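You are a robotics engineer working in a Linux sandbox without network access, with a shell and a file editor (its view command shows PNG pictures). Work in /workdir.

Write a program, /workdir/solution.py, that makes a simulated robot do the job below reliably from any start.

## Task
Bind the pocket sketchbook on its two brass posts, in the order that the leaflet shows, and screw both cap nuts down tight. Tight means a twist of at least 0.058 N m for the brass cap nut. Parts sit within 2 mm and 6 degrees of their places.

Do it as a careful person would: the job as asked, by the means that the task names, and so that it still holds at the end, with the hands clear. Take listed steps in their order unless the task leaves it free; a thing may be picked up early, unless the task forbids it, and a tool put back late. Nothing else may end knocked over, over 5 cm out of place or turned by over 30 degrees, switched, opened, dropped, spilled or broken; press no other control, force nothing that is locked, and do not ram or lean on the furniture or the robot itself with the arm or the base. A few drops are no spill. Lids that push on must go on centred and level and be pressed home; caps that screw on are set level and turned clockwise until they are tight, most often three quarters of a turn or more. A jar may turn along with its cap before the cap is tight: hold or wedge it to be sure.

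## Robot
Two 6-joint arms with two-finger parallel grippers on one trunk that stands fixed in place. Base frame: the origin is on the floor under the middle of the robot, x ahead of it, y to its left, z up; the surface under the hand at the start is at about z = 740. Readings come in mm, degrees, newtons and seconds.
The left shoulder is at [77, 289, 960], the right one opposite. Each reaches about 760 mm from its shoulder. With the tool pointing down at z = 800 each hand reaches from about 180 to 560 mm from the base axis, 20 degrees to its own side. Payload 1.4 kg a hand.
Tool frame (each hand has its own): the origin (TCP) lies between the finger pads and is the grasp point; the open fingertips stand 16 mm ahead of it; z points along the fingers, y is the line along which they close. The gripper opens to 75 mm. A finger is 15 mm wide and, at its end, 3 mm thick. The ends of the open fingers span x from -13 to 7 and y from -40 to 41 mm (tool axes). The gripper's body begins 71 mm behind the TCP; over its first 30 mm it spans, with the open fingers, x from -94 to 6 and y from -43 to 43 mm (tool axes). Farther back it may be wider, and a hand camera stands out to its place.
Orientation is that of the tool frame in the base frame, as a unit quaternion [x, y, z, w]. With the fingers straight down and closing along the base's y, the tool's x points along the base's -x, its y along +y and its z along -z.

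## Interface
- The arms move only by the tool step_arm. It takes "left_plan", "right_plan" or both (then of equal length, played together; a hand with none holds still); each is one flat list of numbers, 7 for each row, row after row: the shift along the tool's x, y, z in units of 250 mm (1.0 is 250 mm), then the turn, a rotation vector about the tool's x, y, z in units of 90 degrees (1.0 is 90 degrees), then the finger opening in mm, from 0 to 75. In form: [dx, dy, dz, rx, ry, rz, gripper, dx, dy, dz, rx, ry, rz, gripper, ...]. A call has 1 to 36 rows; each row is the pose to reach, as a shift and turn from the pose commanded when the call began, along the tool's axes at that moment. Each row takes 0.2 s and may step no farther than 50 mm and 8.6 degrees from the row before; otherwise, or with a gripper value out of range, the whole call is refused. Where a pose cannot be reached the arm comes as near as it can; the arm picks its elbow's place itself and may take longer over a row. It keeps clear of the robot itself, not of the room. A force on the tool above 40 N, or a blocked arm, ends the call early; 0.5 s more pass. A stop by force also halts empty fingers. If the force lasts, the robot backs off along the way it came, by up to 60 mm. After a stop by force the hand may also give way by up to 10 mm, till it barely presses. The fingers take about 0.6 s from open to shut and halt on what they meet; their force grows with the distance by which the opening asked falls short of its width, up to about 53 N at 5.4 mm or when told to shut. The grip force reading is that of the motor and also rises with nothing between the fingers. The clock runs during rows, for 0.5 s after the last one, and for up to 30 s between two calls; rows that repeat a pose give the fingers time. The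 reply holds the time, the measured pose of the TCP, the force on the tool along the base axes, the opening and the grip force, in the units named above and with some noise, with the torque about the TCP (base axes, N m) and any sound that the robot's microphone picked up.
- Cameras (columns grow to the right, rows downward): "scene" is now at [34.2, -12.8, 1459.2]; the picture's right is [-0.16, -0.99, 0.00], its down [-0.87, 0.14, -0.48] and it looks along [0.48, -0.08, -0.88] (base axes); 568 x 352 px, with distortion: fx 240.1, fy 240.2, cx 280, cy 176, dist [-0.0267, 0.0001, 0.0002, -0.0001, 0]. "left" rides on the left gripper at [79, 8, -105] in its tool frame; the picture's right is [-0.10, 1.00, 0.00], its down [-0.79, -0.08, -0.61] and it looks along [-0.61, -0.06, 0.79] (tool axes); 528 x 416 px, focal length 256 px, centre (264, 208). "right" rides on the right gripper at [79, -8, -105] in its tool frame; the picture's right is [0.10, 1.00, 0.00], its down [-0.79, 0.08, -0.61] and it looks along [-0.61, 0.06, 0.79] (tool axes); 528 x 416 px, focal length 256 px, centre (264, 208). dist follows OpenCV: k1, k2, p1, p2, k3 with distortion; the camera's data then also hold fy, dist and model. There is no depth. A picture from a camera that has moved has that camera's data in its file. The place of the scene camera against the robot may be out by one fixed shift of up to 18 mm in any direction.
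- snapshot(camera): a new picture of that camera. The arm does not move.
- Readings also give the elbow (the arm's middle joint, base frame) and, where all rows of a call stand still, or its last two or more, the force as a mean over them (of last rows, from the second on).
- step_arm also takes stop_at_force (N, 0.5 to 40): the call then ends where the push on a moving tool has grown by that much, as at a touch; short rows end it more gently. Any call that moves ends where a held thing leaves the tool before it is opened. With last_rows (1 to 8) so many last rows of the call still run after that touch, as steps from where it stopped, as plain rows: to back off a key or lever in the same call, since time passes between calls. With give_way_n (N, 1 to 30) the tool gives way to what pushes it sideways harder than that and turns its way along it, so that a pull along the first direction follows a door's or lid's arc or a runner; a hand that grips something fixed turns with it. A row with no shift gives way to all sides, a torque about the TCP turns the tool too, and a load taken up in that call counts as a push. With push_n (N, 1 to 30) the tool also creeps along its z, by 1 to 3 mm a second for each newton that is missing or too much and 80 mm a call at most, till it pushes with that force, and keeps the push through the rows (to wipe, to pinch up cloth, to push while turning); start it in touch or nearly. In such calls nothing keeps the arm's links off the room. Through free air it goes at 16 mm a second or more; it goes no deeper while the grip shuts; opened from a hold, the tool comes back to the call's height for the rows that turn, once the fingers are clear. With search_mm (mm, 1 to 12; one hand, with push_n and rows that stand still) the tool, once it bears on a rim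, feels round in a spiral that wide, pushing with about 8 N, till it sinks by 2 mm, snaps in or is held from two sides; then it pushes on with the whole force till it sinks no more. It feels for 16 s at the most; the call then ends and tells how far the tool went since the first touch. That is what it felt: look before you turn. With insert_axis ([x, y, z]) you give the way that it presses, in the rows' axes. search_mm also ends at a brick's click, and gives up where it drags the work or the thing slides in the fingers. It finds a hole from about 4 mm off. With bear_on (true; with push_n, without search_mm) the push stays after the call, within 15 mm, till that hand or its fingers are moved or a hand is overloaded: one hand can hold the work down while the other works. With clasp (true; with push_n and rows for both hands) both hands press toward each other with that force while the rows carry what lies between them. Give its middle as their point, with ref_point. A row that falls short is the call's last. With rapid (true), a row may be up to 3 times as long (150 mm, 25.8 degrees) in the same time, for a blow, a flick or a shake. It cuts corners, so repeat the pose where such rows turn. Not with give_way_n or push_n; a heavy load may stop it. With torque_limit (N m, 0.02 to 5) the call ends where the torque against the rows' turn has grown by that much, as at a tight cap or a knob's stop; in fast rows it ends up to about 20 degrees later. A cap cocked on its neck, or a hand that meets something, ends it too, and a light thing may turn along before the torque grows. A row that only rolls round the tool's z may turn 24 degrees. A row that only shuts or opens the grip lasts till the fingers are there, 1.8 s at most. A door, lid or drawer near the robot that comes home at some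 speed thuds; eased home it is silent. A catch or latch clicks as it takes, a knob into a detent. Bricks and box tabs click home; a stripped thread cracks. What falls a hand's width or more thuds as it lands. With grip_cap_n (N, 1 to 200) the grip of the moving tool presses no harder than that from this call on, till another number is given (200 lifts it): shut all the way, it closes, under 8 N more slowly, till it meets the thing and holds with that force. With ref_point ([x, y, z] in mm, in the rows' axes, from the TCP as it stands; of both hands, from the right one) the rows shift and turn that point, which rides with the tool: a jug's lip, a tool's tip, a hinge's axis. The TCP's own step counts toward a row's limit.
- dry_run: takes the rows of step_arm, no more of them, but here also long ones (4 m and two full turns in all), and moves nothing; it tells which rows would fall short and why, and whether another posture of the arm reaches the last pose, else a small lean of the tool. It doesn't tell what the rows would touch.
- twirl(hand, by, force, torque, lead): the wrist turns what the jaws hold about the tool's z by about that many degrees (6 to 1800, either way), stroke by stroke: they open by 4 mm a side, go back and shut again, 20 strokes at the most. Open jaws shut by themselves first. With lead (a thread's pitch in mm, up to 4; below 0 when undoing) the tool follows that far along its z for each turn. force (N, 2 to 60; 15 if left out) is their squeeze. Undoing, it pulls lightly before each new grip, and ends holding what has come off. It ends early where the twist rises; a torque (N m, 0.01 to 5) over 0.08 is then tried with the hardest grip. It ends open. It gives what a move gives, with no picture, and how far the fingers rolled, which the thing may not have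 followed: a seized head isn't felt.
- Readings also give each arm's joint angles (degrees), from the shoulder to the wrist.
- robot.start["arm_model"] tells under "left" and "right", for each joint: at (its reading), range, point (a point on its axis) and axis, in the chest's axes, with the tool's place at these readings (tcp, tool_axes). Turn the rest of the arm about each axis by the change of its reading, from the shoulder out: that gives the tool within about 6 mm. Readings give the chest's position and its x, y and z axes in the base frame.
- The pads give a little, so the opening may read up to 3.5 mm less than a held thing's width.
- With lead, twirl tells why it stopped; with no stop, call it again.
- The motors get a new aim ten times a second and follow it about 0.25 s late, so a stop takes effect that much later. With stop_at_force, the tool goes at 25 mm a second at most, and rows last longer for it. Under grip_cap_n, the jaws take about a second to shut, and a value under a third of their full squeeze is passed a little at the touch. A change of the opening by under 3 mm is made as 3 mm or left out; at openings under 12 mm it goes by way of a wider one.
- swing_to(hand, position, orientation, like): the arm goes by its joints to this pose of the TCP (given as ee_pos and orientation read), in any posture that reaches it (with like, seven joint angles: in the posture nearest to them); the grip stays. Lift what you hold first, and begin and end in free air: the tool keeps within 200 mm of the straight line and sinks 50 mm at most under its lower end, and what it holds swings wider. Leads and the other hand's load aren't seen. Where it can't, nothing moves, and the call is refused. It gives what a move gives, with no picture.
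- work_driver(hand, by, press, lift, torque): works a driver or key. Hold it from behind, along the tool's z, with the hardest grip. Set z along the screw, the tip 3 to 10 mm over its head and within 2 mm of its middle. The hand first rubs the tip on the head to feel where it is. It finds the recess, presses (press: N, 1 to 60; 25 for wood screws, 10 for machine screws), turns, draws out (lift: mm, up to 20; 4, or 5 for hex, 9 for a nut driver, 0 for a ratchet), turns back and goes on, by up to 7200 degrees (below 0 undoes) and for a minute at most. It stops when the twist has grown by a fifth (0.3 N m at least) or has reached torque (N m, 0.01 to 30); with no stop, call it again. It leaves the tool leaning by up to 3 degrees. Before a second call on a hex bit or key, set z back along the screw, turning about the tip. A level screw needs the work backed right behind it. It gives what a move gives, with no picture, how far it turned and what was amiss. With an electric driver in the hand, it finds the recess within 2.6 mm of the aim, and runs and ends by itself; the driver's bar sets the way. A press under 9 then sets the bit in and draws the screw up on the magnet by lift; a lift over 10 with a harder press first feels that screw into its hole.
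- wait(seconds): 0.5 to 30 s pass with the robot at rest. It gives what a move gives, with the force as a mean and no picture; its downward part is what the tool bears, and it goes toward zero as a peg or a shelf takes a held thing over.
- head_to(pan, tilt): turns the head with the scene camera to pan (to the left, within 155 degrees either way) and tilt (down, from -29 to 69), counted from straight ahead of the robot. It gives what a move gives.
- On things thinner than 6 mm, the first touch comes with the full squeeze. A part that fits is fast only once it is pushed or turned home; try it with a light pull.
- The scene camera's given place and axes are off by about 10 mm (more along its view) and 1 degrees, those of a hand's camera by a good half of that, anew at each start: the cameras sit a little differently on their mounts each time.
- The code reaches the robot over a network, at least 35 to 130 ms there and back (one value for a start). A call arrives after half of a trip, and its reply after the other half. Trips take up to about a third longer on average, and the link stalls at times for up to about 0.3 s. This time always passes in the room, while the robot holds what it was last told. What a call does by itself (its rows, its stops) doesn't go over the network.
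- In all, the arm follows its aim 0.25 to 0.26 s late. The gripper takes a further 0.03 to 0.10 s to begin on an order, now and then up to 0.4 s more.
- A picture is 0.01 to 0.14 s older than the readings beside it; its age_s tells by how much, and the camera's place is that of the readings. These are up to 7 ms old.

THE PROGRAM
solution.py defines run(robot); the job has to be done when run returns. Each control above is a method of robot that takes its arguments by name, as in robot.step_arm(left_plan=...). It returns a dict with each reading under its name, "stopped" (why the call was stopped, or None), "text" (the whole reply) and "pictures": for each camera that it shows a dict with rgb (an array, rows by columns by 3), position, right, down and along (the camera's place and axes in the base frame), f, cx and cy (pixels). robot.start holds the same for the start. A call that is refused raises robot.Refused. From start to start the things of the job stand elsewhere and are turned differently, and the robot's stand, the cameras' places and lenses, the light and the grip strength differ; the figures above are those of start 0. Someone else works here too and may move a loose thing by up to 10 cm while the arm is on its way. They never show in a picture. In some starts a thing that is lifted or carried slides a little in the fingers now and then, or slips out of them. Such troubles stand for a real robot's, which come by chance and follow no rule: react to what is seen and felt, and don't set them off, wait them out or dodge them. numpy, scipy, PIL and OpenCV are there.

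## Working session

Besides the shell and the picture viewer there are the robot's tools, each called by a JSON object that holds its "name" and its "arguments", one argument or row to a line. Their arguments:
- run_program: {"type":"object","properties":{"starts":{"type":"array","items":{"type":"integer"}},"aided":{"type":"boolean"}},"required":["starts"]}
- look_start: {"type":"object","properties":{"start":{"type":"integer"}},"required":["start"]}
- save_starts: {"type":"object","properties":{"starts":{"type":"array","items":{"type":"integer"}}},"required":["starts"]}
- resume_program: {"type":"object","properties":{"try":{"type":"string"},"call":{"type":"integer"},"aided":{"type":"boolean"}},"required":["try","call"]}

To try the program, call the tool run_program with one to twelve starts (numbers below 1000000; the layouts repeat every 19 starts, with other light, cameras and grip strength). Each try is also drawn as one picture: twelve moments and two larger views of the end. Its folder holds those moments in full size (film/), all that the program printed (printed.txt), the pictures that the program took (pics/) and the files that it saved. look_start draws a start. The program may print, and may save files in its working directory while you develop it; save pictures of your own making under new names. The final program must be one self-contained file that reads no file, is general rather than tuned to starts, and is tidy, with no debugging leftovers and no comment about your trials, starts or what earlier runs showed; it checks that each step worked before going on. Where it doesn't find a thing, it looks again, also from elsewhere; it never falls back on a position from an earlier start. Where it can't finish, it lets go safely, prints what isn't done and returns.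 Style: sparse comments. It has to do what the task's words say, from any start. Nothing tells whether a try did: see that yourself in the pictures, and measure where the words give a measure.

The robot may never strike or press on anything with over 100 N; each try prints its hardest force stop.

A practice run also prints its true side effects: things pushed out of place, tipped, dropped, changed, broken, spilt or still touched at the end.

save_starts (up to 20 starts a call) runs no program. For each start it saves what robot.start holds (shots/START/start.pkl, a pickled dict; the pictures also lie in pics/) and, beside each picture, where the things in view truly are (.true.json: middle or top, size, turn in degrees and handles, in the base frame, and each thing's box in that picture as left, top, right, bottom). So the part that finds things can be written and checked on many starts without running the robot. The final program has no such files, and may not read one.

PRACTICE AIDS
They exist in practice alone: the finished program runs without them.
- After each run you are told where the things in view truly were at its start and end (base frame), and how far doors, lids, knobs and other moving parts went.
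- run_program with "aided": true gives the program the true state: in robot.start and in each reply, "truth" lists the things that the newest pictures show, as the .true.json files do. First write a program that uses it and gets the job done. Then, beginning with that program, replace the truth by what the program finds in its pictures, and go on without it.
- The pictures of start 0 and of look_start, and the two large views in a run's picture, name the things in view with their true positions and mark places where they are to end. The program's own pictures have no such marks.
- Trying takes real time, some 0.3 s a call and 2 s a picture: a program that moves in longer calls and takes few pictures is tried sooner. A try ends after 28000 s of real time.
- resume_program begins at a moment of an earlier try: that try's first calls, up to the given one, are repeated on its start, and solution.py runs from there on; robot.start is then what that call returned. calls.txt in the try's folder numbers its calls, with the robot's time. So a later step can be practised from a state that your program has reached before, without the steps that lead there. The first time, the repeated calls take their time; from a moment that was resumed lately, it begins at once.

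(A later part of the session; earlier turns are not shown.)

```bash
cd /workdir; cat dev/p2_plates.py
```

```text
from p1_core import *  # dev
# ---------------------------------------------------------------- the flat parts
# A plate's frame: origin on its top face between the holes, x along it away from them, z up.

TABLE, BOARD, RIBS = 740., 746., 755.
POST_TOP, POST_Y, POST_R, HOLE_R, HOLE_IN = 785., 17., 2.5, 3., 11.


class Plate:
    def __init__(self, name, size, tint, tab=None):
        self.name, (self.length, self.width, self.thick), self.tab = name, size, tab
        self.tint = np.array(tint, np.float32)
        self.end = self.length - HOLE_IN
        self.mid = self.length / 2 - HOLE_IN
        w, r = self.width / 2, 3.
        rows = [line((-HOLE_IN, r - w, 0), (-HOLE_IN, w - r, 0), (-1, 0, 0), 1.5)]
        for s in (-1, 1):
            rows.append(line((r - HOLE_IN, s * w, 0), (12, s * w, 0), (0, s, 0), 1))
            rows.append(line((12, s * w, 0), (self.end - r, s * w, 0), (0, s, 0), 3))
            rows.append(arc((r - HOLE_IN, s * (w - r), 0), r, s * np.array([110, 135, 160])))
        far = line((self.end, r - w, 0), (self.end, w - r, 0), (1, 0, 0), 2)
        if tab:
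            far[:, 0] += HOLE_IN * (far[:, 1] * tab > 2)
            far = far[abs(far[:, 1] * tab - 2) > 2]
        self.outline = np.vstack(rows + [far])
        self.holes = np.vstack([arc((0, s * POST_Y, 0), HOLE_R, np.arange(0, 360, 24), -1) for s in (-1, 1)])
        self.model = self.outline if name == 'back' else np.vstack([self.outline, self.holes])
        self.box = np.array([(x, y, z) for x in (-HOLE_IN, self.end + HOLE_IN * bool(tab))
                             for y in (-w, w) for z in (0, -self.thick)])
        self.face = np.array([(x, y, 0) for x in np.linspace(8, self.end - 8, 16) for y in np.linspace(-19, 19, 6)])

    def reversed(self, M):
        return M @ flat(2 * self.mid, 0, 0, 180)


BACK = Plate('back', (160, 56, 4), (-5, 3, 2))
BLACK = Plate('black page block', (157, 54, 8), (-1.5, -1.5, -1.5))
ORANGE = Plate('orange divider', (157, 54, 3), (3, 0, -3), tab=1)
KRAFT = Plate('kraft page block', (157, 54, 8), (6, 0, -6))
PINK = Plate('pink divider', (157, 54, 3), (5, -9, 4), tab=-1)
WHITE = Plate('white page block', (157, 54, 8), (1, 1.5, 2.5))
COVER = Plate('painted cover', (160, 56, 4), (-5, 5, 0))
ORDER = (BLACK, ORANGE, KRAFT, PINK, WHITE, COVER)


def hsv(rgb):
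    out = cv2.cvtColor(np.asarray(rgb, np.float32).reshape(-1, 1, 3) / 255, cv2.COLOR_RGB2HSV)
    return np.moveaxis(out.reshape(np.shape(rgb)), -1, 0)


def looks_like(plate, view, M):
    """0 to 1: how well the colours at this camera-frame pose suit the plate."""
    uv = view.pixels(apply(M, plate.face))
    rgb = view.sample(view.rgb, uv)[view.sees(uv)]
    if len(rgb) < 20:
        return 0.
    h, s, v = hsv(rgb)

    def hue(centre, width):
        return ramp(abs(wrap(h - centre)), width + 8, width)

    if plate in (BACK, COVER):
        green = np.mean(hue(175, 60) * ramp(s, .1, .2))
        spread = np.percentile(abs(wrap(h - np.median(h))), 70)
        return ramp(green, .25, .55) * (ramp(spread, 12, 6) if plate is BACK else ramp(spread, 6, 12))
    if plate is BLACK:
        return np.mean(ramp(s * v, .12, .06) * ramp(v, .6, .45))
    if plate is WHITE:
        return np.mean(ramp(s, .4, .15) * ramp(v, .25, .5))
    if plate is PINK:
        return np.mean(hue(335, 30) * ramp(s, .05, .2))
    warm = np.mean(hue(34, 16) * ramp(s, .15, .25))
    strong = np.median(s + .5 * np.maximum(v - .9, 0))
    orange = .5 + .5 * np.tanh((strong - .56) / .2)
    return warm * ramp(strong, .22, .34) * (.3 + .7 * (orange if plate is ORANGE else 1 - orange))


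def rectangles(view, tint, size, centre, radius, step, count=6, yaws=range(0, 180, 4)):
    """Level rectangles that stand out from their surroundings in this tint: (score, pose of the middle)."""
    image = np.dstack([cv2.GaussianBlur(view.log @ tint, (0, 0), .7), 1 - view.hidden.astype(np.float32)])
    K = np.array([[view.f, 0, view.centre[0]], [0, view.f, view.centre[1]], [0, 0, 1]])
    a, b = (int(round(v / 2 / step)) for v in size)
    r = int(radius / step)
    n = r + a + 8
    d = max(2, int(round(4.5 / step)))

    def part(image, x, y):
        return image[n - r + y:n + r + 1 + y, n - r + x:n + r + 1 + x]

    found = []
    for yaw in yaws:
        grid = flat(*centre, yaw) @ shift(-n * step, -n * step)
        H = K @ (inv(view.pose) @ grid)[:3, [0, 1, 3]] * [step, step, 1]
        top = cv2.warpPerspective(image, H, (2 * n + 1,) * 2, flags=cv2.INTER_LINEAR | cv2.WARP_INVERSE_MAP)
        top[..., 1] = top[..., 1] > .99
        top[..., 0] *= top[..., 1]
        along, across = cv2.blur(top, (a - 2, 2)), cv2.blur(top, (2, 2 * b - 4))
        sides = [(along, x, s * (b - d), x, s * (b + d)) for x in (-a // 2, a // 2) for s in (-1, 1)]
        sides += [(across, s * (a - d - 1), 0, s * (a + d + 1), 0) for s in (-1, 1)]
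        total, weight, worst = 0, 0, 1
        for strip, x0, y0, x1, y1 in sides:
            inner, outer = part(strip, x0, y0), part(strip, x1, y1)
            seen = np.minimum(inner[..., 1], outer[..., 1]) > .3
            step_up = np.tanh(inner[..., 0] / (inner[..., 1] + 1e-6) - outer[..., 0] / (outer[..., 1] + 1e-6))
            total, weight = total + step_up * seen, weight + seen
            worst = np.minimum(worst, np.where(seen, step_up, .5))
        score = cv2.GaussianBlur((.6 * total / (weight + .5) + .4 * worst).astype(np.float32) * (weight > 3), (0, 0), 1.2)
        for _ in range(count):
            _, best, _, (x, y) = cv2.minMaxLoc(score)
            found.append((best, flat(*centre, yaw) @ shift((x - r) * step, (y - r) * step)))
            cv2.circle(score, (x, y), b, -1, -1)
    kept = []
    for score, M in sorted(found, key=lambda item: -item[0]):
        if score > .1 and all(norm(M[:2, 3] - other[:2, 3]) > size[1] / 2 for _, other in kept):
            kept.append((score, M))
    return kept[:count]


def candidates(view, plate, centre, radius, step):
    """Likely level poses of a plate, best first; which end has the holes is left open."""
    out = []
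    for score, M in rectangles(view, plate.tint, (plate.length, plate.width), centre, radius, step):
        M = M @ shift(-plate.mid)
        out.append((score * looks_like(plate, view, inv(view.pose) @ M), M))
    return sorted((c for c in out if c[0] > .1), key=lambda c: -c[0])


def posts(height, sides=(-1, 1)):
    """Outline of the posts over a face that lies this far under their tips."""
    def model(M):
        eye, rows = inv(M)[:3, 3], [np.zeros((0, 9))]
        for s in sides:
            foot = np.array([0, s * POST_Y, 0])
            away = np.degrees(np.arctan2(foot[1] - eye[1], -eye[0]))
            rim = foot + (height - 1.2) * UP
            rows.append(arc(rim, POST_R - .2, away + np.arange(-80, 81, 20)))
            for side in (-90, 90):
                out = rot((0, 0, away + side))[:, 0]
                rows.append(line(foot + POST_R * out + 2 * UP, rim + POST_R * out, out, 2))
        rows = np.vstack(rows)
        rows[:, 6:] *= -1
        return rows
    return model


def hide_posts(view, M, height, mask):
    for s in (-1, 1):
        ring = arc((0, s * POST_Y, 0), POST_R, np.arange(0, 360, 45))[:, :3]
        view.cover(mask, apply(M, np.vstack([ring, ring + height * UP])), 2)
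    return mask


def end_marks(view, plate, M):
    """How much of the holes (or posts) shows at the origin's end; nan where that end is out of sight."""
    if plate is BACK:
        found = view.fit(M, posts(POST_TOP - TABLE - BACK.thick), 3, (.5, .5, .5, 1.5, 1.5, .3), plain=3)[1]
    else:
        found = view.fit(M, plate.holes, 2.5, (.5, .5, .1, .1, .1, .3), plain=3)[1]
    return share(found) if np.isfinite(found).mean() > .4 else np.nan


def settle(view, plate, guess, radius=10, leaning=False):
    """Fit a plate near a world pose, either way round: (quality, camera-frame pose, evidence for its way round)."""
    M = inv(view.pose) @ guess @ shift(plate.mid)
    tilts = [(a, b) for a in (-12, 0, 12) for b in (-7, 0, 7)] if leaning else [(0, 0)]
    poses = [M @ shift(z=z) @ turn(a, b, c) @ shift(-plate.mid)
             for z in (-10, 0, 10) for c in (-2.5, 0, 2.5) for a, b in tilts]
    M = view.align(poses, plate.outline[plate.outline[:, 0] <= plate.end][::3], radius)
    spread = (10, 10, 10, 6, 6, 5) if leaning else (10, 10, 10, 2, 2, 5)
    x = plate.outline[:, 0]
    weight = np.where(x >= plate.end, 1.5, np.where(x < 12, .5, 1))
    ways = []
    for start in (M, plate.reversed(M)):
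        N = view.fit(start, plate.outline, 5, spread)[0]
        N, found = view.fit(N, plate.model, 3, spread, prior=start)
        found = found[:len(x)]
        seen = np.isfinite(found)
        quality = np.sum(found[seen] * weight[seen]) / max(weight[seen].sum(), .6 * weight.sum())
        ways.append((quality * min(1, 2.5 * looks_like(plate, view, N)), N, end_marks(view, plate, N)))
    marks = np.nan_to_num([w[2] for w in ways], nan=.35) + [w[0] for w in ways]
    quality, N, _ = ways[int(marks[1] > marks[0] + .05)]
    return quality, N, np.ptp(marks)


def spot(view, plate, centre, radius, leaning=False):
    """Search a picture for a plate; gives a list of what settle gives, the likeliest first."""
    found = [settle(view, plate, M, 6, leaning) for _, M in candidates(view, plate, centre, radius, 2.5)[:2]]
    return sorted((f for f in found if f[0] > .6), key=lambda f: -f[0] - looks_like(plate, view, f[1]))


# ---------------------------------------------------------------- the nuts
# A nut's frame: origin in its middle, z toward its closed end.

NUT_R, NUT_END, NUT_HALF, NUT_WALL = 7.5, 6.2, 6., 4.7
NUT_START, PITCH = 10.8, .8
NUT_SHAPE = np.vstack([arc(s * z * UP, r, np.arange(0, 360, 10))[:, :3]
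                       for r, z in ((NUT_END, NUT_HALF), (NUT_R, NUT_WALL)) for s in (-1, 1)])
AXES = np.array([rot((0, 0, a)) @ rot((0, t, 0)) @ UP for t in range(0, 91, 6)
                 for a in np.linspace(0, 360, 1 + int(60 * np.sin(np.radians(t))), endpoint=False)])


def nut_outline(M):
    """The nut's silhouette as a camera at this relative pose sees it."""
    X = apply(M, NUT_SHAPE)
    V = NUT_SHAPE[cv2.convexHull((1000 * X[:, :2] / X[:, 2:]).astype(np.float32), returnPoints=False).ravel()]
    V = np.vstack([V, V[:1]])
    ray = unit(inv(M)[:3, 3])
    run = np.r_[0, np.cumsum(norm(np.cross(np.diff(V, axis=0), ray)))]
    at = np.linspace(0, run[-1], 48, endpoint=False)
    P, Q, R = (np.c_[[np.interp(at + d, run, V[:, k], period=run[-1]) for k in range(3)]].T for d in (0, -.3, .3))
    return np.c_[P, unit(R - Q), unit(np.outer(P @ ray, ray) - P)]


NUT = SimpleNamespace(name='nut', width=2 * NUT_R, thick=NUT_HALF, box=NUT_SHAPE)


def yellowness(view):
    return np.log(cv2.GaussianBlur(view.rgb, (0, 0), .6) + 10) @ np.float32([.7, 1.3, -2])


def brass_spots(view):
    """Round spots of a nut's size that are yellower than all around them: (strength, world point)."""
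    log, yellow = np.log(cv2.GaussianBlur(view.rgb, (0, 0), .6) + 10), yellowness(view)
    painted = ramp(log[..., 1] - log[..., 0] + np.maximum(log[..., 2] - log[..., 1], 0), .2, .35)
    spots = []
    for r in (3, 4, 5, 7, 9, 12, 16):
        disc, wide, wider = (cv2.getStructuringElement(cv2.MORPH_ELLIPSE, (2 * int(k * r) + 1,) * 2) for k in (1, 1.5, 2))
        filled = cv2.morphologyEx(yellow, cv2.MORPH_CLOSE, disc)
        top = np.tanh(2 * cv2.morphologyEx(filled, cv2.MORPH_TOPHAT, wide))
        ring = wider - np.pad(wide, (len(wider) - len(wide)) // 2)
        score = cv2.filter2D(top, -1, disc / disc.sum()) - cv2.filter2D(1.5 * top + painted, -1, ring / ring.sum())
        for v, u in np.argwhere((score > .4) & (score == cv2.dilate(score, wide)) & (view.hidden == 0)):
            X = view.on_level((u, v), BOARD + 3)
            if .75 < NUT_R * view.f / apply(inv(view.pose), X)[2] / r < 1.4:
                spots.append((score[v, u], X))
    kept = []
    for score, X in sorted(spots, key=lambda item: -item[0]):
        if all(norm(X - other) > 12 for _, other in kept):
            kept.append((score, X))
    return kept


class Sighting:
    """A loose nut near a world point, in one picture: its middle, and the misfit of each of the AXES."""

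    def __init__(self, view, X):
        self.view, self.ray = view, unit(X - view.pose[:3, 3])
        across = unit(np.cross(self.ray, view.pose[:3, 0]))
        spokes = np.array([rot(a * self.ray) @ across for a in np.arange(0, 360, 7.5)])
        radii, yellow = np.arange(2, 15, .15), yellowness(view)
        for spread in (8, 8, 4, 3, 3):
            uv = view.project(X + radii[:, None] * spokes[:, None])
            fall = -cv2.GaussianBlur(np.gradient(view.sample(yellow, uv, cv2.INTER_CUBIC), axis=1), (0, 0), 3, sigmaY=.5)
            fall = np.maximum(fall, 0) * np.exp(-((radii - 8.1) / spread) ** 2) + 1e-9
            rgb = cv2.GaussianBlur(view.sample(view.rgb, uv, cv2.INTER_CUBIC), (0, 0), 1.5, sigmaY=.5)
            r = radii[(fall * norm(np.gradient(rgb, axis=1)) ** (spread < 8)).argmax(1)]
            weight = np.minimum(fall.max(1) / np.median(fall.max(1)), 1) * view.sees(uv[:, radii < 10]).all(1)
            weight, odd, d = weight * np.roll(weight, 24), (r - np.roll(r, 24)) / 2, np.zeros(3)
            for _ in range(5):
                w = weight / (1 + ((odd - spokes @ d) / .5) ** 2)
                d = np.linalg.lstsq(spokes * w[:, None], odd * w, rcond=1e-3)[0]
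            X = X + d
        self.X, self.ray = X, unit(X - view.pose[:3, 3])
        along = abs(AXES @ spokes.T)
        support = np.maximum(*(a * np.sqrt(1 - along ** 2) + b * along for a, b in ((NUT_R, NUT_WALL), (NUT_END, NUT_HALF))))
        miss = r - spokes @ d - (support[:, None] / np.maximum(spokes @ spokes.T, 1e-3)).min(2)
        size = np.median(miss, 1)
        outline = (np.log1p(((miss - size[:, None]) / .2) ** 2) @ weight + 9) / (weight.sum() + 1) + (size / .8) ** 2
        rim, normal = self.end_face(AXES, NUT_END, np.arange(-70, 71, 10))
        inner, outer = (view.sample(view.log, view.project(rim + k * normal), cv2.INTER_CUBIC) for k in (-.5, .5))
        contrast = np.sqrt(norm(inner - outer)).mean(1) + 1e-9
        self.misfit = outline + 2 * (1 - contrast / contrast.max())

    def end_face(self, axes, radius, angles):
        """For each axis, points of a circle on the end that shows, and the circle's normals in the picture."""
        facing = axes * np.where(axes @ self.ray > 0, -1, 1)[:, None]
        side = unit(np.cross(facing, self.ray))
        a = np.radians(angles)[:, None]
        out = np.cos(a) * np.cross(facing, side)[:, None] + np.sin(a) * side[:, None]
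        return self.X + NUT_HALF * facing[:, None] + radius * out, unit(np.cross(np.cross(facing[:, None], out), self.ray))

    def closed_end(self, axis):
        """Evidence that the axis points to the closed end: the open one shows a dark bore."""
        bore, ring = (np.median(self.view.sample(self.view.rgb.sum(2), self.view.project(
            self.end_face(axis[None], radius, np.arange(0, 360, 30))[0]))) for radius in (1, 4.5))
        LOG('  end', axis @ self.ray, bore / ring)  # dev
        return -np.sign(axis @ self.ray) * ramp(abs(axis @ self.ray), .25, .6) * np.clip(bore / ring - .8, -.2, .2)
```

```bash
cd /workdir; cat dev/p3_arm.py
```

```text
from p2_plates import *  # dev
# ---------------------------------------------------------------- an arm with its camera

DOWN = turn(y=180)
FRICTION = np.array([.17, .34, .24, .22, .2, .17])
MOST = np.array([180, 180, 180, 100.5, 85, 180])
SWING = np.array([.9, 1.2, -1, 1.2, .7, .7])
# Corners of a finger's outline in the tool frame, y counted outward from its pad.
FINGER = np.array([(5.6, .1, 16), (6.5, 2.6, 16), (6.7, 7.45, -11.5), (7, 21.2, -45), (-6.8, -.1, 14.1), (-49.6, 2, -36)])
FINGER_ROOT = np.array([(7, 0, -62), (7, 27, -62), (-70, 0, -62)])
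BODY = np.array([(x, y, z) for x in (8, -94) for y in (-75, 75) for z in (-56, -75)], float)

HAND = np.array([(0, 0, 10), (85, 0, -110), (-44, 0, -110), (-44, 0, -200)], float)
NUDGES = sorted(((d, a) for d in range(-80, 81, 10) for a in range(0, 21, 5)), key=lambda n: abs(n[0]) + 3 * n[1])


class Trouble(Exception):
    """A step did not work out."""


def finger_outline(opening):
    rows = []
    for s in (-1, 1):
        V = (FINGER + (0, opening / 2, 0)) * (1, s, 1)
        for a, b, out, step in ((0, 1, (1, 0, 1), .8), (1, 2, (0, s, 0), 2.8), (2, 3, (0, s, 0), 3),
                                (0, 4, (0, -s, 0), 3), (4, 5, (0, -s, 0), 4)):
            rows.append(line(V[a], V[b], out, step))
    return np.vstack(rows)


def hand_pose(x, y, z, yaw=0, lean=0):
    """Tool pose with the fingers down, leaning away from the camera's side."""
    return flat(x, y, z, yaw) @ turn(y=-lean) @ DOWN


class Link:
    """The robot and its latest readings."""

    def __init__(self, robot):
        self.robot, self.now = robot, robot.start

    def call(self, name, **args):
        reply = getattr(self.robot, name)(**args)
        if 'left_ee_pos' in reply:
            self.now = reply
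        return reply

    def openings(self):
        return np.array([self.now['left_opening'], self.now['right_opening']])


class Arm:
    def __init__(self, link, side):
        self.link, self.side, self.sign = link, side, 1 if side == 'left' else -1
        start = link.robot.start
        model = start['arm_model'][side]
        chest = frame(np.array(start['chest axes']).T, start['chest position'])
        base, shoulder, _, elbow, pitch, sway, roll = apply(chest, model['point'])
        tool = chest @ frame(np.array(model['tool_axes']).T, model['tcp'])
        wrist = roll + tool[:3, 2] * ((sway - roll) @ tool[:3, 2])
        self.base, self.offset = np.r_[base[:2], shoulder[2]], norm((shoulder - base)[:2])
        self.links = norm(elbow - shoulder), norm(pitch - elbow), norm(wrist - pitch)
        self.wrist = apply(inv(tool), wrist)
        self.slack, self.trail, self.strokes = np.zeros(6), -.7 * np.sign(SWING) * FRICTION, 0
        self.lack = np.zeros(6)
        self.grip = min(75., self.read('opening'))
        self.mount = inv(self.reading()) @ View(start['pictures'][side]).given
        self.eye = self.mount
        self.aim, self.halt, self.load, self.held = self.reading(), None, None, None
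        self.samples, self.gains, self.weights, self.skew = [], None, None, np.zeros(3)
        self.calibrated = self.holding_down = False

    def read(self, name):
        return self.link.now[f'{self.side}_{name}']

    def holds(self):
        return self.load is not None and abs(self.read('opening') - self.load.width) < 4.5

    def presses(self):
        return self.read('wrist_force')[2] > 5

    def reading(self):
        return frame(Rotation.from_quat(self.read('orientation')).as_matrix(), self.read('ee_pos'))

    # Joints: azimuth, upper arm's rise, elbow bend, wrist bend, wrist sway, roll.
    def joints(self, M):
        a, b, c = self.links
        w = apply(M, self.wrist) - self.base
        azimuth = np.degrees(np.arctan2(w[1], w[0]))
        R = rot((0, 0, -azimuth)) @ M[:3, :3] @ DOWN[:3, :3]
        lean, sway, roll = -np.arctan2(R[0, 2], R[2, 2]), -np.arcsin(R[1, 2]), np.arctan2(R[1, 0], R[1, 1])
        r, z = np.hypot(w[0], w[1]) - self.offset - c * np.sin(lean), w[2] + c * np.cos(lean)
        bend = np.arccos(np.clip((r * r + z * z - a * a - b * b) / (2 * a * b), -1, 1))
        rise = np.arctan2(z, r) + np.arctan2(b * np.sin(bend), a + b * np.cos(bend))
        return np.r_[azimuth, np.degrees([rise, bend, rise - bend - lean + np.pi / 2, sway, roll])]

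    def forward(self, q):
        a, b, c = self.links
        angles = np.radians([q[1], q[1] - q[2], q[1] - q[2] - q[3]])
        w = (self.offset + np.cos(angles) @ self.links, 0, np.sin(angles) @ self.links)
        lean = q[1] - q[2] - q[3] + 90
        return (flat(*self.base, q[0]) @ shift(*w) @ turn(y=-lean) @ turn(x=q[4]) @ turn(z=q[5]) @ DOWN
                @ shift(*-self.wrist))

    def room(self, M):
        """About the degrees left to the nearest joint limit, or to the robot's own stand."""
        M = self.corrected(M, -1)
        q = self.joints(M)
        tip, camera, body, wrist = apply(M, HAND)
        clear = min(tip[0] - 205, body[0] - 230, wrist[0] - 205, max(camera[0] - 186, camera[2] - 860),
                    norm((camera - self.base)[:2]) - 80)
        return min(q[2] - 14, 152 - q[2], 100 - q[3], 75 - abs(q[4]), 116 - abs(q[5]), clear / 1.5)

    def access(self, M):
        return min(self.room(M), self.room(M @ shift(z=-30)))

    def reachable(self, M):
        """This pose, or the nearest one that the arm can take."""
        out = unit((M[:3, 3] - self.base) * (1, 1, 0))
        near = (frame(rot(a * np.cross(out, UP)) @ M[:3, :3], M[:3, 3] + d * out) for d, a in NUDGES)
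        return next((N for N in near if self.room(N) > 0), M)

    def azimuth(self, X):
        return np.degrees(np.arctan2(X[1] - self.base[1], X[0] - self.base[0]))

    # The true tool is tilted and lies higher or lower than read; level things in the pictures tell by how much.
    def error_basis(self, q):
        M = self.forward(q)
        columns = []
        for j in range(1, 5):
            N = self.forward(q + np.eye(6)[j])
            columns.append(np.r_[rotvec(N @ inv(M))[:2], N[2, 3] - M[2, 3]])
        stretch = (norm(M[:2, 3] - self.base[:2]) - 400) / 200
        columns = [k * c for k, c in zip((.8, .8, 2, 2), columns)] + [.5 * stretch * c for c in columns[:3]]
        columns += [.7 * np.r_[M[:2, k], 0] for k in (0, 1)] + [(.3, 0, 0), (0, .3, 0), (0, 0, 3)]
        return np.array(columns).T

    def local_spread(self, q):
        """Covariance of the error at these joint angles with that of each sample, beyond the shared causes."""
        gaps = norm((np.array([s[0] for s in self.samples]) - q) / (40, 20, 30, 25, 15, 40))
        return np.kron(np.exp(-gaps), np.diag([.4, .4, 1.2]) ** 2)

    def learn(self, q, tilt, height, noise):
        """Take in a measured error of the corrected pose at these joint angles."""
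        sample = (q, self.error_basis(q), self.error(q) + np.r_[tilt, height], np.array([.25, .25, .8]) * noise)
        self.samples = [s for s in self.samples if norm(s[0] - q) > 5][-39:] + [sample]
        angles, bases, errors, noises = zip(*self.samples)
        B = np.vstack(bases)
        K = B @ B.T + np.vstack([self.local_spread(a) for a in angles]) + np.diag(np.concatenate(noises) ** 2)
        self.gains = np.linalg.solve(K, np.concatenate(errors))
        self.weights = B.T @ self.gains

    def error(self, q):
        return self.error_basis(q) @ self.weights + self.local_spread(q) @ self.gains if self.samples else np.zeros(3)

    def corrected(self, M, sense=1):
        e = sense * self.error(self.joints(M))
        return frame(rot((e[0], e[1], 0)) @ M[:3, :3], M[:3, 3] + e[2] * UP + sense * self.skew)

    def pose(self):
        return self.corrected(self.reading())

    def look(self):
        view = View(self.link.call('snapshot', camera=self.side)['pictures'][self.side])
        view.tool = frame(view.given[:3, :3] @ self.mount[:3, :3].T, self.read('ee_pos'))
        view.pose = self.corrected(view.tool) @ self.eye
        for s in (-1, 1):
            V = (np.vstack([FINGER, FINGER_ROOT]) + (0, self.read('opening') / 2, 0)) * (1, s, 1)
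            for part in (V[[0, 1, 2, 4, 5]], V[2:]):
                view.cover(view.hidden, apply(inv(self.eye), part), 3)
        view.cover(view.hidden, apply(inv(self.eye), BODY), 3)
        REC(self, view)  # dev
        return view

    def level_by(self, view, *faces):
        """Correct the true pose by level faces, each a camera-frame pose and a known height."""
        tool = view.pose @ inv(self.eye)
        poses = [(view.pose @ M, height) for M, height in faces]
        normal = unit(np.median([W[:3, 2] for W, _ in poses], 0))
        rise = np.median([height + (tool - W)[:3, 3] @ normal for W, height in poses]) - tool[2, 3]
        tilt = np.degrees(np.cross(normal, UP))[:2]
        LOG('  level', self.side, tilt, rise, 'had', self.error(self.joints(view.tool)))  # dev
        self.learn(self.joints(view.tool), tilt, rise, (min(norm(M[:3, 3]) for M, _ in faces) / 150) ** 1.5)
        view.pose = self.corrected(view.tool) @ self.eye

    def calibrate(self, view):
        """Find the camera's true place on the hand from the outline of the open fingers; gives a new picture."""
        view.hidden[:] = 0
        model, nominal = finger_outline(self.read('opening')), inv(self.mount)
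        M = view.align([shift(z=z) @ nominal for z in range(-21, 22, 3)], model, 34, darker=True)
        M, found = view.fit(M, model, 5, (6, 6, 6, .4, .4, .4), prior=nominal)
        LOG('calibrate', self.side, share(found), twist(M @ self.mount))  # dev
        if share(found) > .86:
            self.eye, self.calibrated = inv(M), True
        return self.look()

    def step(self, poses, **options):
        """Command these poses, a row each; tells whether all were run."""
        self.halt, alarms = None, 0
        while poses and not self.halt:
            count = len(poses) if len(poses) <= 30 else 24
            plan, openings = [], self.link.openings()
            for M in poses[:count]:
                d = twist(inv(self.aim) @ M)
                plan += [*d[:3] / 250, *d[3:] / 90, self.grip]
            reply = self.link.call('step_arm', **{f'{self.side}_plan': [float(v) for v in plan]}, **options)
            self.halt = reply['stopped'] or next((v for k, v in reply.items() if 'out of reach' in k), None)
            self.aim = self.reading() if self.halt else poses[count - 1]
            if self.halt: LOG('  HALT', self.halt, openings, self.link.openings())  # dev
            # One layer of a clamped stack may lose touch with a pad while the grip still holds.
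            if 'left the tool' in str(self.halt) and abs(self.link.openings() - openings).max() < 2 and alarms < 6:
                self.halt, alarms = None, alarms + 1
                count = np.argmin([norm(twist(inv(self.aim) @ M)) for M in poses[:count]])
            poses = poses[count:]
        self.slack = np.clip(self.joints(self.aim) - self.joints(self.reading()), -2.2 * FRICTION, 2.2 * FRICTION)
        return not self.halt

    def run(self, poses, **options):
        if not self.step(poses, **options):
            raise Trouble(f'the {self.side} arm was stopped: {self.halt}')

    def move(self, goal, speed=30., **options):
        """Move the true tool to a pose, leading each joint by its friction; speed is in mm a row."""
        q0, q1 = self.joints(self.reading()), self.joints(self.corrected(goal, -1))
        lead = np.where(abs(q1 - q0) > .04, np.sign(q1 - q0) * FRICTION, self.slack)
        qa, qb = q0 + self.slack, q1 + lead
        A, B = self.forward(qa), self.forward(qb)
        steps = [inv(self.forward(qa + t * (qb - qa))) @ self.forward(qa + (t + .25) * (qb - qa)) for t in (0, .25, .5, .75)]
        n = int(4 * max(max(norm(M[:3, 3]) / speed, norm(rotvec(M)) / 6) for M in steps)) + 1
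        marks = np.r_[.3 / n, np.arange(1, n) / n, 1 - np.array([.45, .15, 0, 0]) / n]
        rows = [self.forward(qa + t * (qb - qa)) for t in marks]
        rows = [shift(z=max(A[2, 3] + t * (B - A)[2, 3] - M[2, 3], 0)) @ M for t, M in zip(marks, rows)]
        self.aim = A
        return self.step([self.forward(np.minimum(self.joints(M), MOST)) for M in rows], **options)

    def go(self, goal, speed=30., within=4.):
        """Move through free air and make sure of getting there."""
        for _ in range(3):
            self.move(goal, speed)
            if self.halt and self.link.now['stopped']:
                raise Trouble(f'the {self.side} arm was stopped: {self.halt}')
            miss = twist(inv(goal) @ self.pose())
            if norm(miss[:3]) + norm(miss[3:]) < within:
                return
        if norm(miss[:3]) + norm(miss[3:]) > within + 6:
            raise Trouble(f'the {self.side} arm does not reach its goal')

    def stroke(self, goal, size=1.):
        """Come down slowly on a pose, each joint always from the same side, and learn how far they trail."""
        q = self.joints(self.corrected(goal, -1))
        self.strokes = self.strokes * (norm(q - self.joints(self.reading())) < 12)
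        start, q = self.joints(self.aim), q + self.trail
        top = q + size * SWING
        n = int(max(abs(top - start).max() / 2.5, 1)) + 1
        rows = [start + (top - start) * k / n for k in range(1, n + 1)]
        rows += [q + t * size * SWING for t in (1, .7, .45, .25, .1, .04, 0, 0)]
        self.run([self.forward(row) for row in rows])
        if not self.presses():
            self.strokes = min(self.strokes + 1, 4)
            self.trail += (np.clip(q - self.joints(self.reading()), -.9, .9) - self.trail) / (self.strokes + .3)

    def plunge(self, start, depth, **options):
        """After a stroke, go on from this pose straight down, a millimetre a row."""
        first = self.forward(self.joints(self.corrected(start, -1)) + self.trail)
        return self.step([shift(z=-d) @ first for d in (*np.linspace(1, depth, int(depth)), depth, depth)], **options)

    def follow(self, poses, opening, **options):
        """Set the fingers, then keep the true tool on a path that begins where it is."""
        q = np.array([self.joints(self.corrected(M, -1)) for M in poses])
        rows = list(q + self.lack + FRICTION * np.tanh(np.gradient(q, axis=0) / .08))
        pause = [self.aim] * (opening != self.grip) * (1 if opening else 2)
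        self.grip = opening
        self.run(pause + [self.forward(row) for row in rows + rows[-1:]], **options)
        if opening:
            self.lack += .5 * np.clip(q[-1] - self.joints(self.reading()), -.6, .6)

    def fingers(self, opening, force=None):
        self.grip = opening
        self.step([self.aim] * (3 if force else 1), **({'grip_cap_n': force} if force else {}))
        return self.read('opening')
```

```bash
cd /workdir; cat dev/p4_table.py
```

```text
from p3_arm import *  # dev
# ---------------------------------------------------------------- what lies where

BOARD_SIZE, BOARD_LEAD, RIB_X, CELL = (300., 250.), 33., 48., 4.


def corners(M, x0, x1, half):
    return apply(M, [(x0, -half, 0), (x1, -half, 0), (x1, half, 0), (x0, half, 0)])[:, :2]


class Table:
    """World poses of the plates, places of the loose nuts, and how far the nut on each post has been turned."""

    def __init__(self):
        self.stack, self.places, self.nuts = [BACK], {}, []
        self.boards, self.ribs, self.known = [], [], []
        self.seen, self.spots, self.no_nuts = [], [], []
        self.turns, self.tight = {}, set()

    def height(self):
        return TABLE + sum(plate.thick for plate in self.stack)

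    def book(self):
        return levelled(self.places[BACK], self.height())

    def bare(self):
        return [side for side in (1, -1) if side not in self.turns]

    def nut(self, side):
        """Where the nut on a post should be by now, in the book's frame."""
        sunk = np.inf if side in self.tight else PITCH * self.turns[side] / 360
        return np.array([0, side * POST_Y, max(NUT_START - sunk, NUT_HALF)])

    def heads(self, M):
        """Outline of what stands over the book at this camera-frame pose: bare posts and nuts."""
        nuts = [nut_outline(M @ shift(*X)) + np.r_[X, [0] * 6] for X in map(self.nut, self.turns)]
        return np.vstack([posts(POST_TOP - self.height(), self.bare())(M)] + nuts)

    def end_edges(self, M):
        """The lower edges of the layers at the end of the book that faces a camera."""
        rows, eye, z = [np.zeros((0, 9))], inv(M)[0, 3], 0
        for plate in self.stack[::-1]:
            z -= plate.thick
            rows += [line((x, -24, z), (x, 24, z), (out, 0, 0), 6)
                     for x, out in ((-HOLE_IN, -1), (plate.end, 1)) if out * (eye - x) > 30]
        return np.vstack(rows)

    def loose(self):
        return [plate for plate in ORDER if plate not in self.stack]

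    def middle(self, plate):
        return apply(self.places[plate], (plate.mid, 0, 0))

    def on_board(self, X, margin=0.):
        return any((abs(apply(inv(B), X)[:2]) < np.array(BOARD_SIZE) / 2 + margin).all() for B in self.boards)

    def floor(self, X):
        return BOARD if self.on_board(X) else TABLE

    def rest(self, plate, W):
        """Height of the face of a plate that lies flat at this pose."""
        X = apply(W, (plate.mid, 0, 0))
        if plate is self.stack[-1]:
            return self.height()
        if not self.boards or any(norm((X - M[:3, 3])[:2]) < 30 for M in self.ribs) and X[2] - plate.thick > RIBS - 7:
            return RIBS + plate.thick
        return self.floor(X) + plate.thick

    def lies_flat(self, plate, W):
        X = apply(W, (plate.mid, 0, 0))
        on_book = plate is not BACK and norm((X - self.middle(BACK))[:2]) < 50
        return tilt_of(W) < 4.5 and abs(X[2] - self.rest(plate, W)) < 7 and not on_book

    def over_posts(self, W):
        miss = twist(inv(self.book()) @ W)
        return norm(miss[:2]) < 8 and abs(miss[5]) < 12

    def absorb(self, arm, view):
        """Note all that a picture from high up shows."""
        centre = view.on_level((view.centre[0], view.centre[1] - 70), RIBS)[:2]
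        searches = [(plate, (*centre, RIBS + plate.thick - 6 * bool(self.boards)), 270) for plate in self.loose()]
        searches.append((self.stack[-1], (*centre, self.height()), 270))
        if self.boards and self.loose():
            searches.append((self.loose()[0], apply(self.book(), (BACK.mid, 0, 15)), 90))
        found = [(quality * (.3 + .7 * looks_like(plate, view, M)), plate, M, way, quality)
                 for plate, *where in searches for quality, M, way in spot(view, plate, *where, leaning=bool(self.boards))]
        sure = [(plate, M) for score, plate, M, _, quality in found if quality > .88 and score > .6 and norm(M[:3, 3]) < 480]
        if sure and not self.boards:
            arm.level_by(view, *[(M, self.rest(plate, view.pose @ M)) for plate, M in sure])
            self.match_arms(arm, view, [M for plate, M in sure if plate is BACK])
        for score, plate, M, way, _ in found:
            NOTE(view, 'seen', M=M, rows=plate.model)  # dev
            near = 1 / (1 + (norm(apply(M, (plate.mid, 0, 0))) / 450) ** 4)
            self.seen.append(SimpleNamespace(plate=plate, pose=view.pose @ M, weight=score * near, way=way, arm=arm,
                                             middle=apply(view.pose @ M, (plate.mid, 0, 0))))
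        self.spots += [(score / (1 + (norm(X - view.pose[:3, 3]) / 520) ** 4), X, id(view)) for score, X in brass_spots(view)]

    def match_arms(self, arm, view, backs):
        """Shift this arm's readings so that it sees the back where the other arm saw it."""
        theirs = [s for s in self.seen if s.plate is BACK and s.arm is not arm and s.weight > .4]
        if theirs and backs and not arm.skew.any() and not theirs[0].arm.skew.any():
            gap = (max(theirs, key=lambda s: s.weight).middle - apply(view.pose @ backs[0], (BACK.mid, 0, 0))) * (1, 1, 0)
            LOG('skew', arm.side, gap)  # dev
            if norm(gap) < 60:
                arm.skew, view.pose = gap, shift(*gap) @ view.pose

    def resolve(self):
        """Share the sightings out among the plates; gives those that were not found."""
        plates, groups = self.stack[-1:] + self.loose(), []
        for s in sorted(self.seen, key=lambda s: -s.weight):
            group = min(groups, key=lambda g: norm((g[0].middle - s.middle)[:2]), default=None)
            if group and norm((group[0].middle - s.middle)[:2]) < 45:
                group.append(s)
            elif abs(s.middle[2] - RIBS) < 45 and abs(s.middle[1]) < 560 and s.middle[0] < 680:
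                groups.append([s])
        votes = np.array([[sum(s.weight for s in group if s.plate is plate) for plate in plates]
                          for group in groups]).reshape(-1, len(plates))
        merit = votes / (votes.max(1, keepdims=True) + .3)
        for i, group in enumerate(groups):
            merit[i] *= [self.likelihood(plate, group[0].middle, groups) for plate in plates]
        missing = set(plates)
        for i, j in zip(*linear_sum_assignment(-merit)):
            if merit[i, j] > .25:
                plate = plates[j]
                LOG('  found', plate.name, groups[i][0].middle.round(), merit[i, j])  # dev
                members = [s for s in groups[i] if s.plate is plate]
                W = members[0].pose
                if sum(s.weight * s.way * (s.pose[:3, 0] @ W[:3, 0]) for s in members) < 0:
                    W = plate.reversed(W)
                self.put(plate, W)
                missing.remove(plate)
        if not missing and not self.boards:
            self.lay_boards()
        return missing

    def likelihood(self, plate, X, groups):
        """At first the loose plates lie side by side; later a plate is near the boards, most likely where it was."""
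        if self.boards:
            known = self.middle(BACK if plate in self.stack else plate)
            return ramp(self.inside(X), -150, -30) * (1 + .5 * (norm((X - known)[:2]) < 30))
        beside = any((abs(abs(g[0].middle - X)[:2] - (0, 85)) < (55, 25)).all() for g in groups)
        return 1 if plate is BACK or beside else .4

    def inside(self, X):
        return cv2.pointPolygonTest(self.known, tuple(X[:2]), True)

    def put(self, plate, W):
        """Note a plate's pose; a layer of the book stays the way round that it was."""
        if plate in self.stack[1:] and W[:3, 0] @ self.places[BACK][:3, 0] < 0:
            W = plate.reversed(W)
        if plate in self.stack:
            self.places[BACK] = levelled(W, TABLE + BACK.thick)
        elif self.boards and not self.lies_flat(plate, W):
            self.places[plate] = W
        else:
            self.places[plate] = levelled(W, self.rest(plate, W))
        return W

    def lay_boards(self):
        """The parts lie side by side toward the far end of their two boards."""
        plates = sorted(ORDER, key=lambda plate: self.middle(plate)[1])
        for three in (plates[:3], plates[3:]):
            yaw = np.median([wrap(2 * yaw_of(self.places[plate])) / 2 for plate in three])
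            M = flat(*np.median([self.middle(plate) for plate in three], 0)[:2], BOARD, yaw)
            self.boards.append(M @ shift(-BOARD_LEAD))
            self.ribs += [M @ shift(y=y) for y in (-85, 0, 85)]
            self.known.append(corners(self.boards[-1], -BOARD_SIZE[0] / 2, BOARD_SIZE[0] / 2, BOARD_SIZE[1] / 2))
        self.known.append(corners(self.places[BACK], -HOLE_IN, BACK.end, BACK.width / 2))
        self.known = cv2.convexHull(np.vstack(self.known).astype(np.float32))

    def resolve_nuts(self):
        """List the likely places of loose nuts; tells whether enough of them showed clearly."""
        groups = []
        for score, X, source in sorted(self.spots, key=lambda s: -s[0]):
            group = next((g for g in groups if norm(g[1] - X) < 45 and source not in g[2]), None)
            if group:
                group[0] += score ** 3 / 2
                group[2].append(source)
            else:
                groups.append([score ** 3, X, [source]])
        for group in groups:
            X = group[1]
            if len(self.known):
                group[0] *= ramp(self.inside(X), -170, -60) * ramp(max(B[0, 3] for B in self.boards) + 200 - X[0], 0, 70)
            if any((abs(abs(apply(inv(M), X)[:2]) - (RIB_X, 0)) < (16, 32)).all() for M in self.ribs):
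                group[0] *= .3
            group[0] *= .4 ** sum(norm((X - P)[:2]) < 30 for P in self.no_nuts)
            for plate, W in self.places.items():
                if (abs(apply(inv(W), X)[:2] - (plate.mid, 0)) < (plate.length / 2, plate.width / 2)).all():
                    group[0] *= .1
        groups.sort(key=lambda g: -g[0])
        LOG('nuts', *['%.2f@%d,%d' % (g[0], *g[1][:2]) for g in groups[:6]])  # dev
        self.nuts = [np.r_[X[:2], self.floor(X) + NUT_HALF] for score, X, _ in groups[:5] if score > .05]
        return sum(score > .3 for score, _, _ in groups) >= len(self.bare())

    def relief(self, ignored):
        """Height map of everything but one thing, and the map of the ground known to be table."""
        z, known = np.full((400, 400), TABLE, np.float32), np.zeros((400, 400), np.uint8)
        shapes = [(corners(B, -BOARD_SIZE[0] / 2, BOARD_SIZE[0] / 2, BOARD_SIZE[1] / 2), BOARD) for B in self.boards]
        shapes += [(corners(M, -60, 60, 20), RIBS) for M in self.ribs]
        shapes += [(corners(W, -HOLE_IN, plate.box[:, 0].max(), plate.width / 2), POST_TOP + 9 if plate is BACK else W[2, 3])
                   for plate, W in self.places.items() if plate is not ignored]
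        shapes += [(corners(shift(*X), -9, 9, 9), X[2] + NUT_R) for X in self.nuts[:2 - len(self.turns)] if X is not ignored]
        for shape, height in shapes:
            cv2.fillConvexPoly(z, cells(shape), height)
        cv2.fillConvexPoly(known, cells(self.known), 1)
        return z, grown(known, 12)


def cells(points):
    return ((np.asarray(points)[..., :2] + (400, 800)) / CELL).round().astype(np.int32)


def grown(grid, margin):
    return cv2.dilate(grid, cv2.getStructuringElement(cv2.MORPH_ELLIPSE, (2 * int(margin / CELL) + 1,) * 2))


def under(grid, points):
    at = np.clip(cells(points), 0, 399)
    return grid[at[..., 1], at[..., 0]]
```

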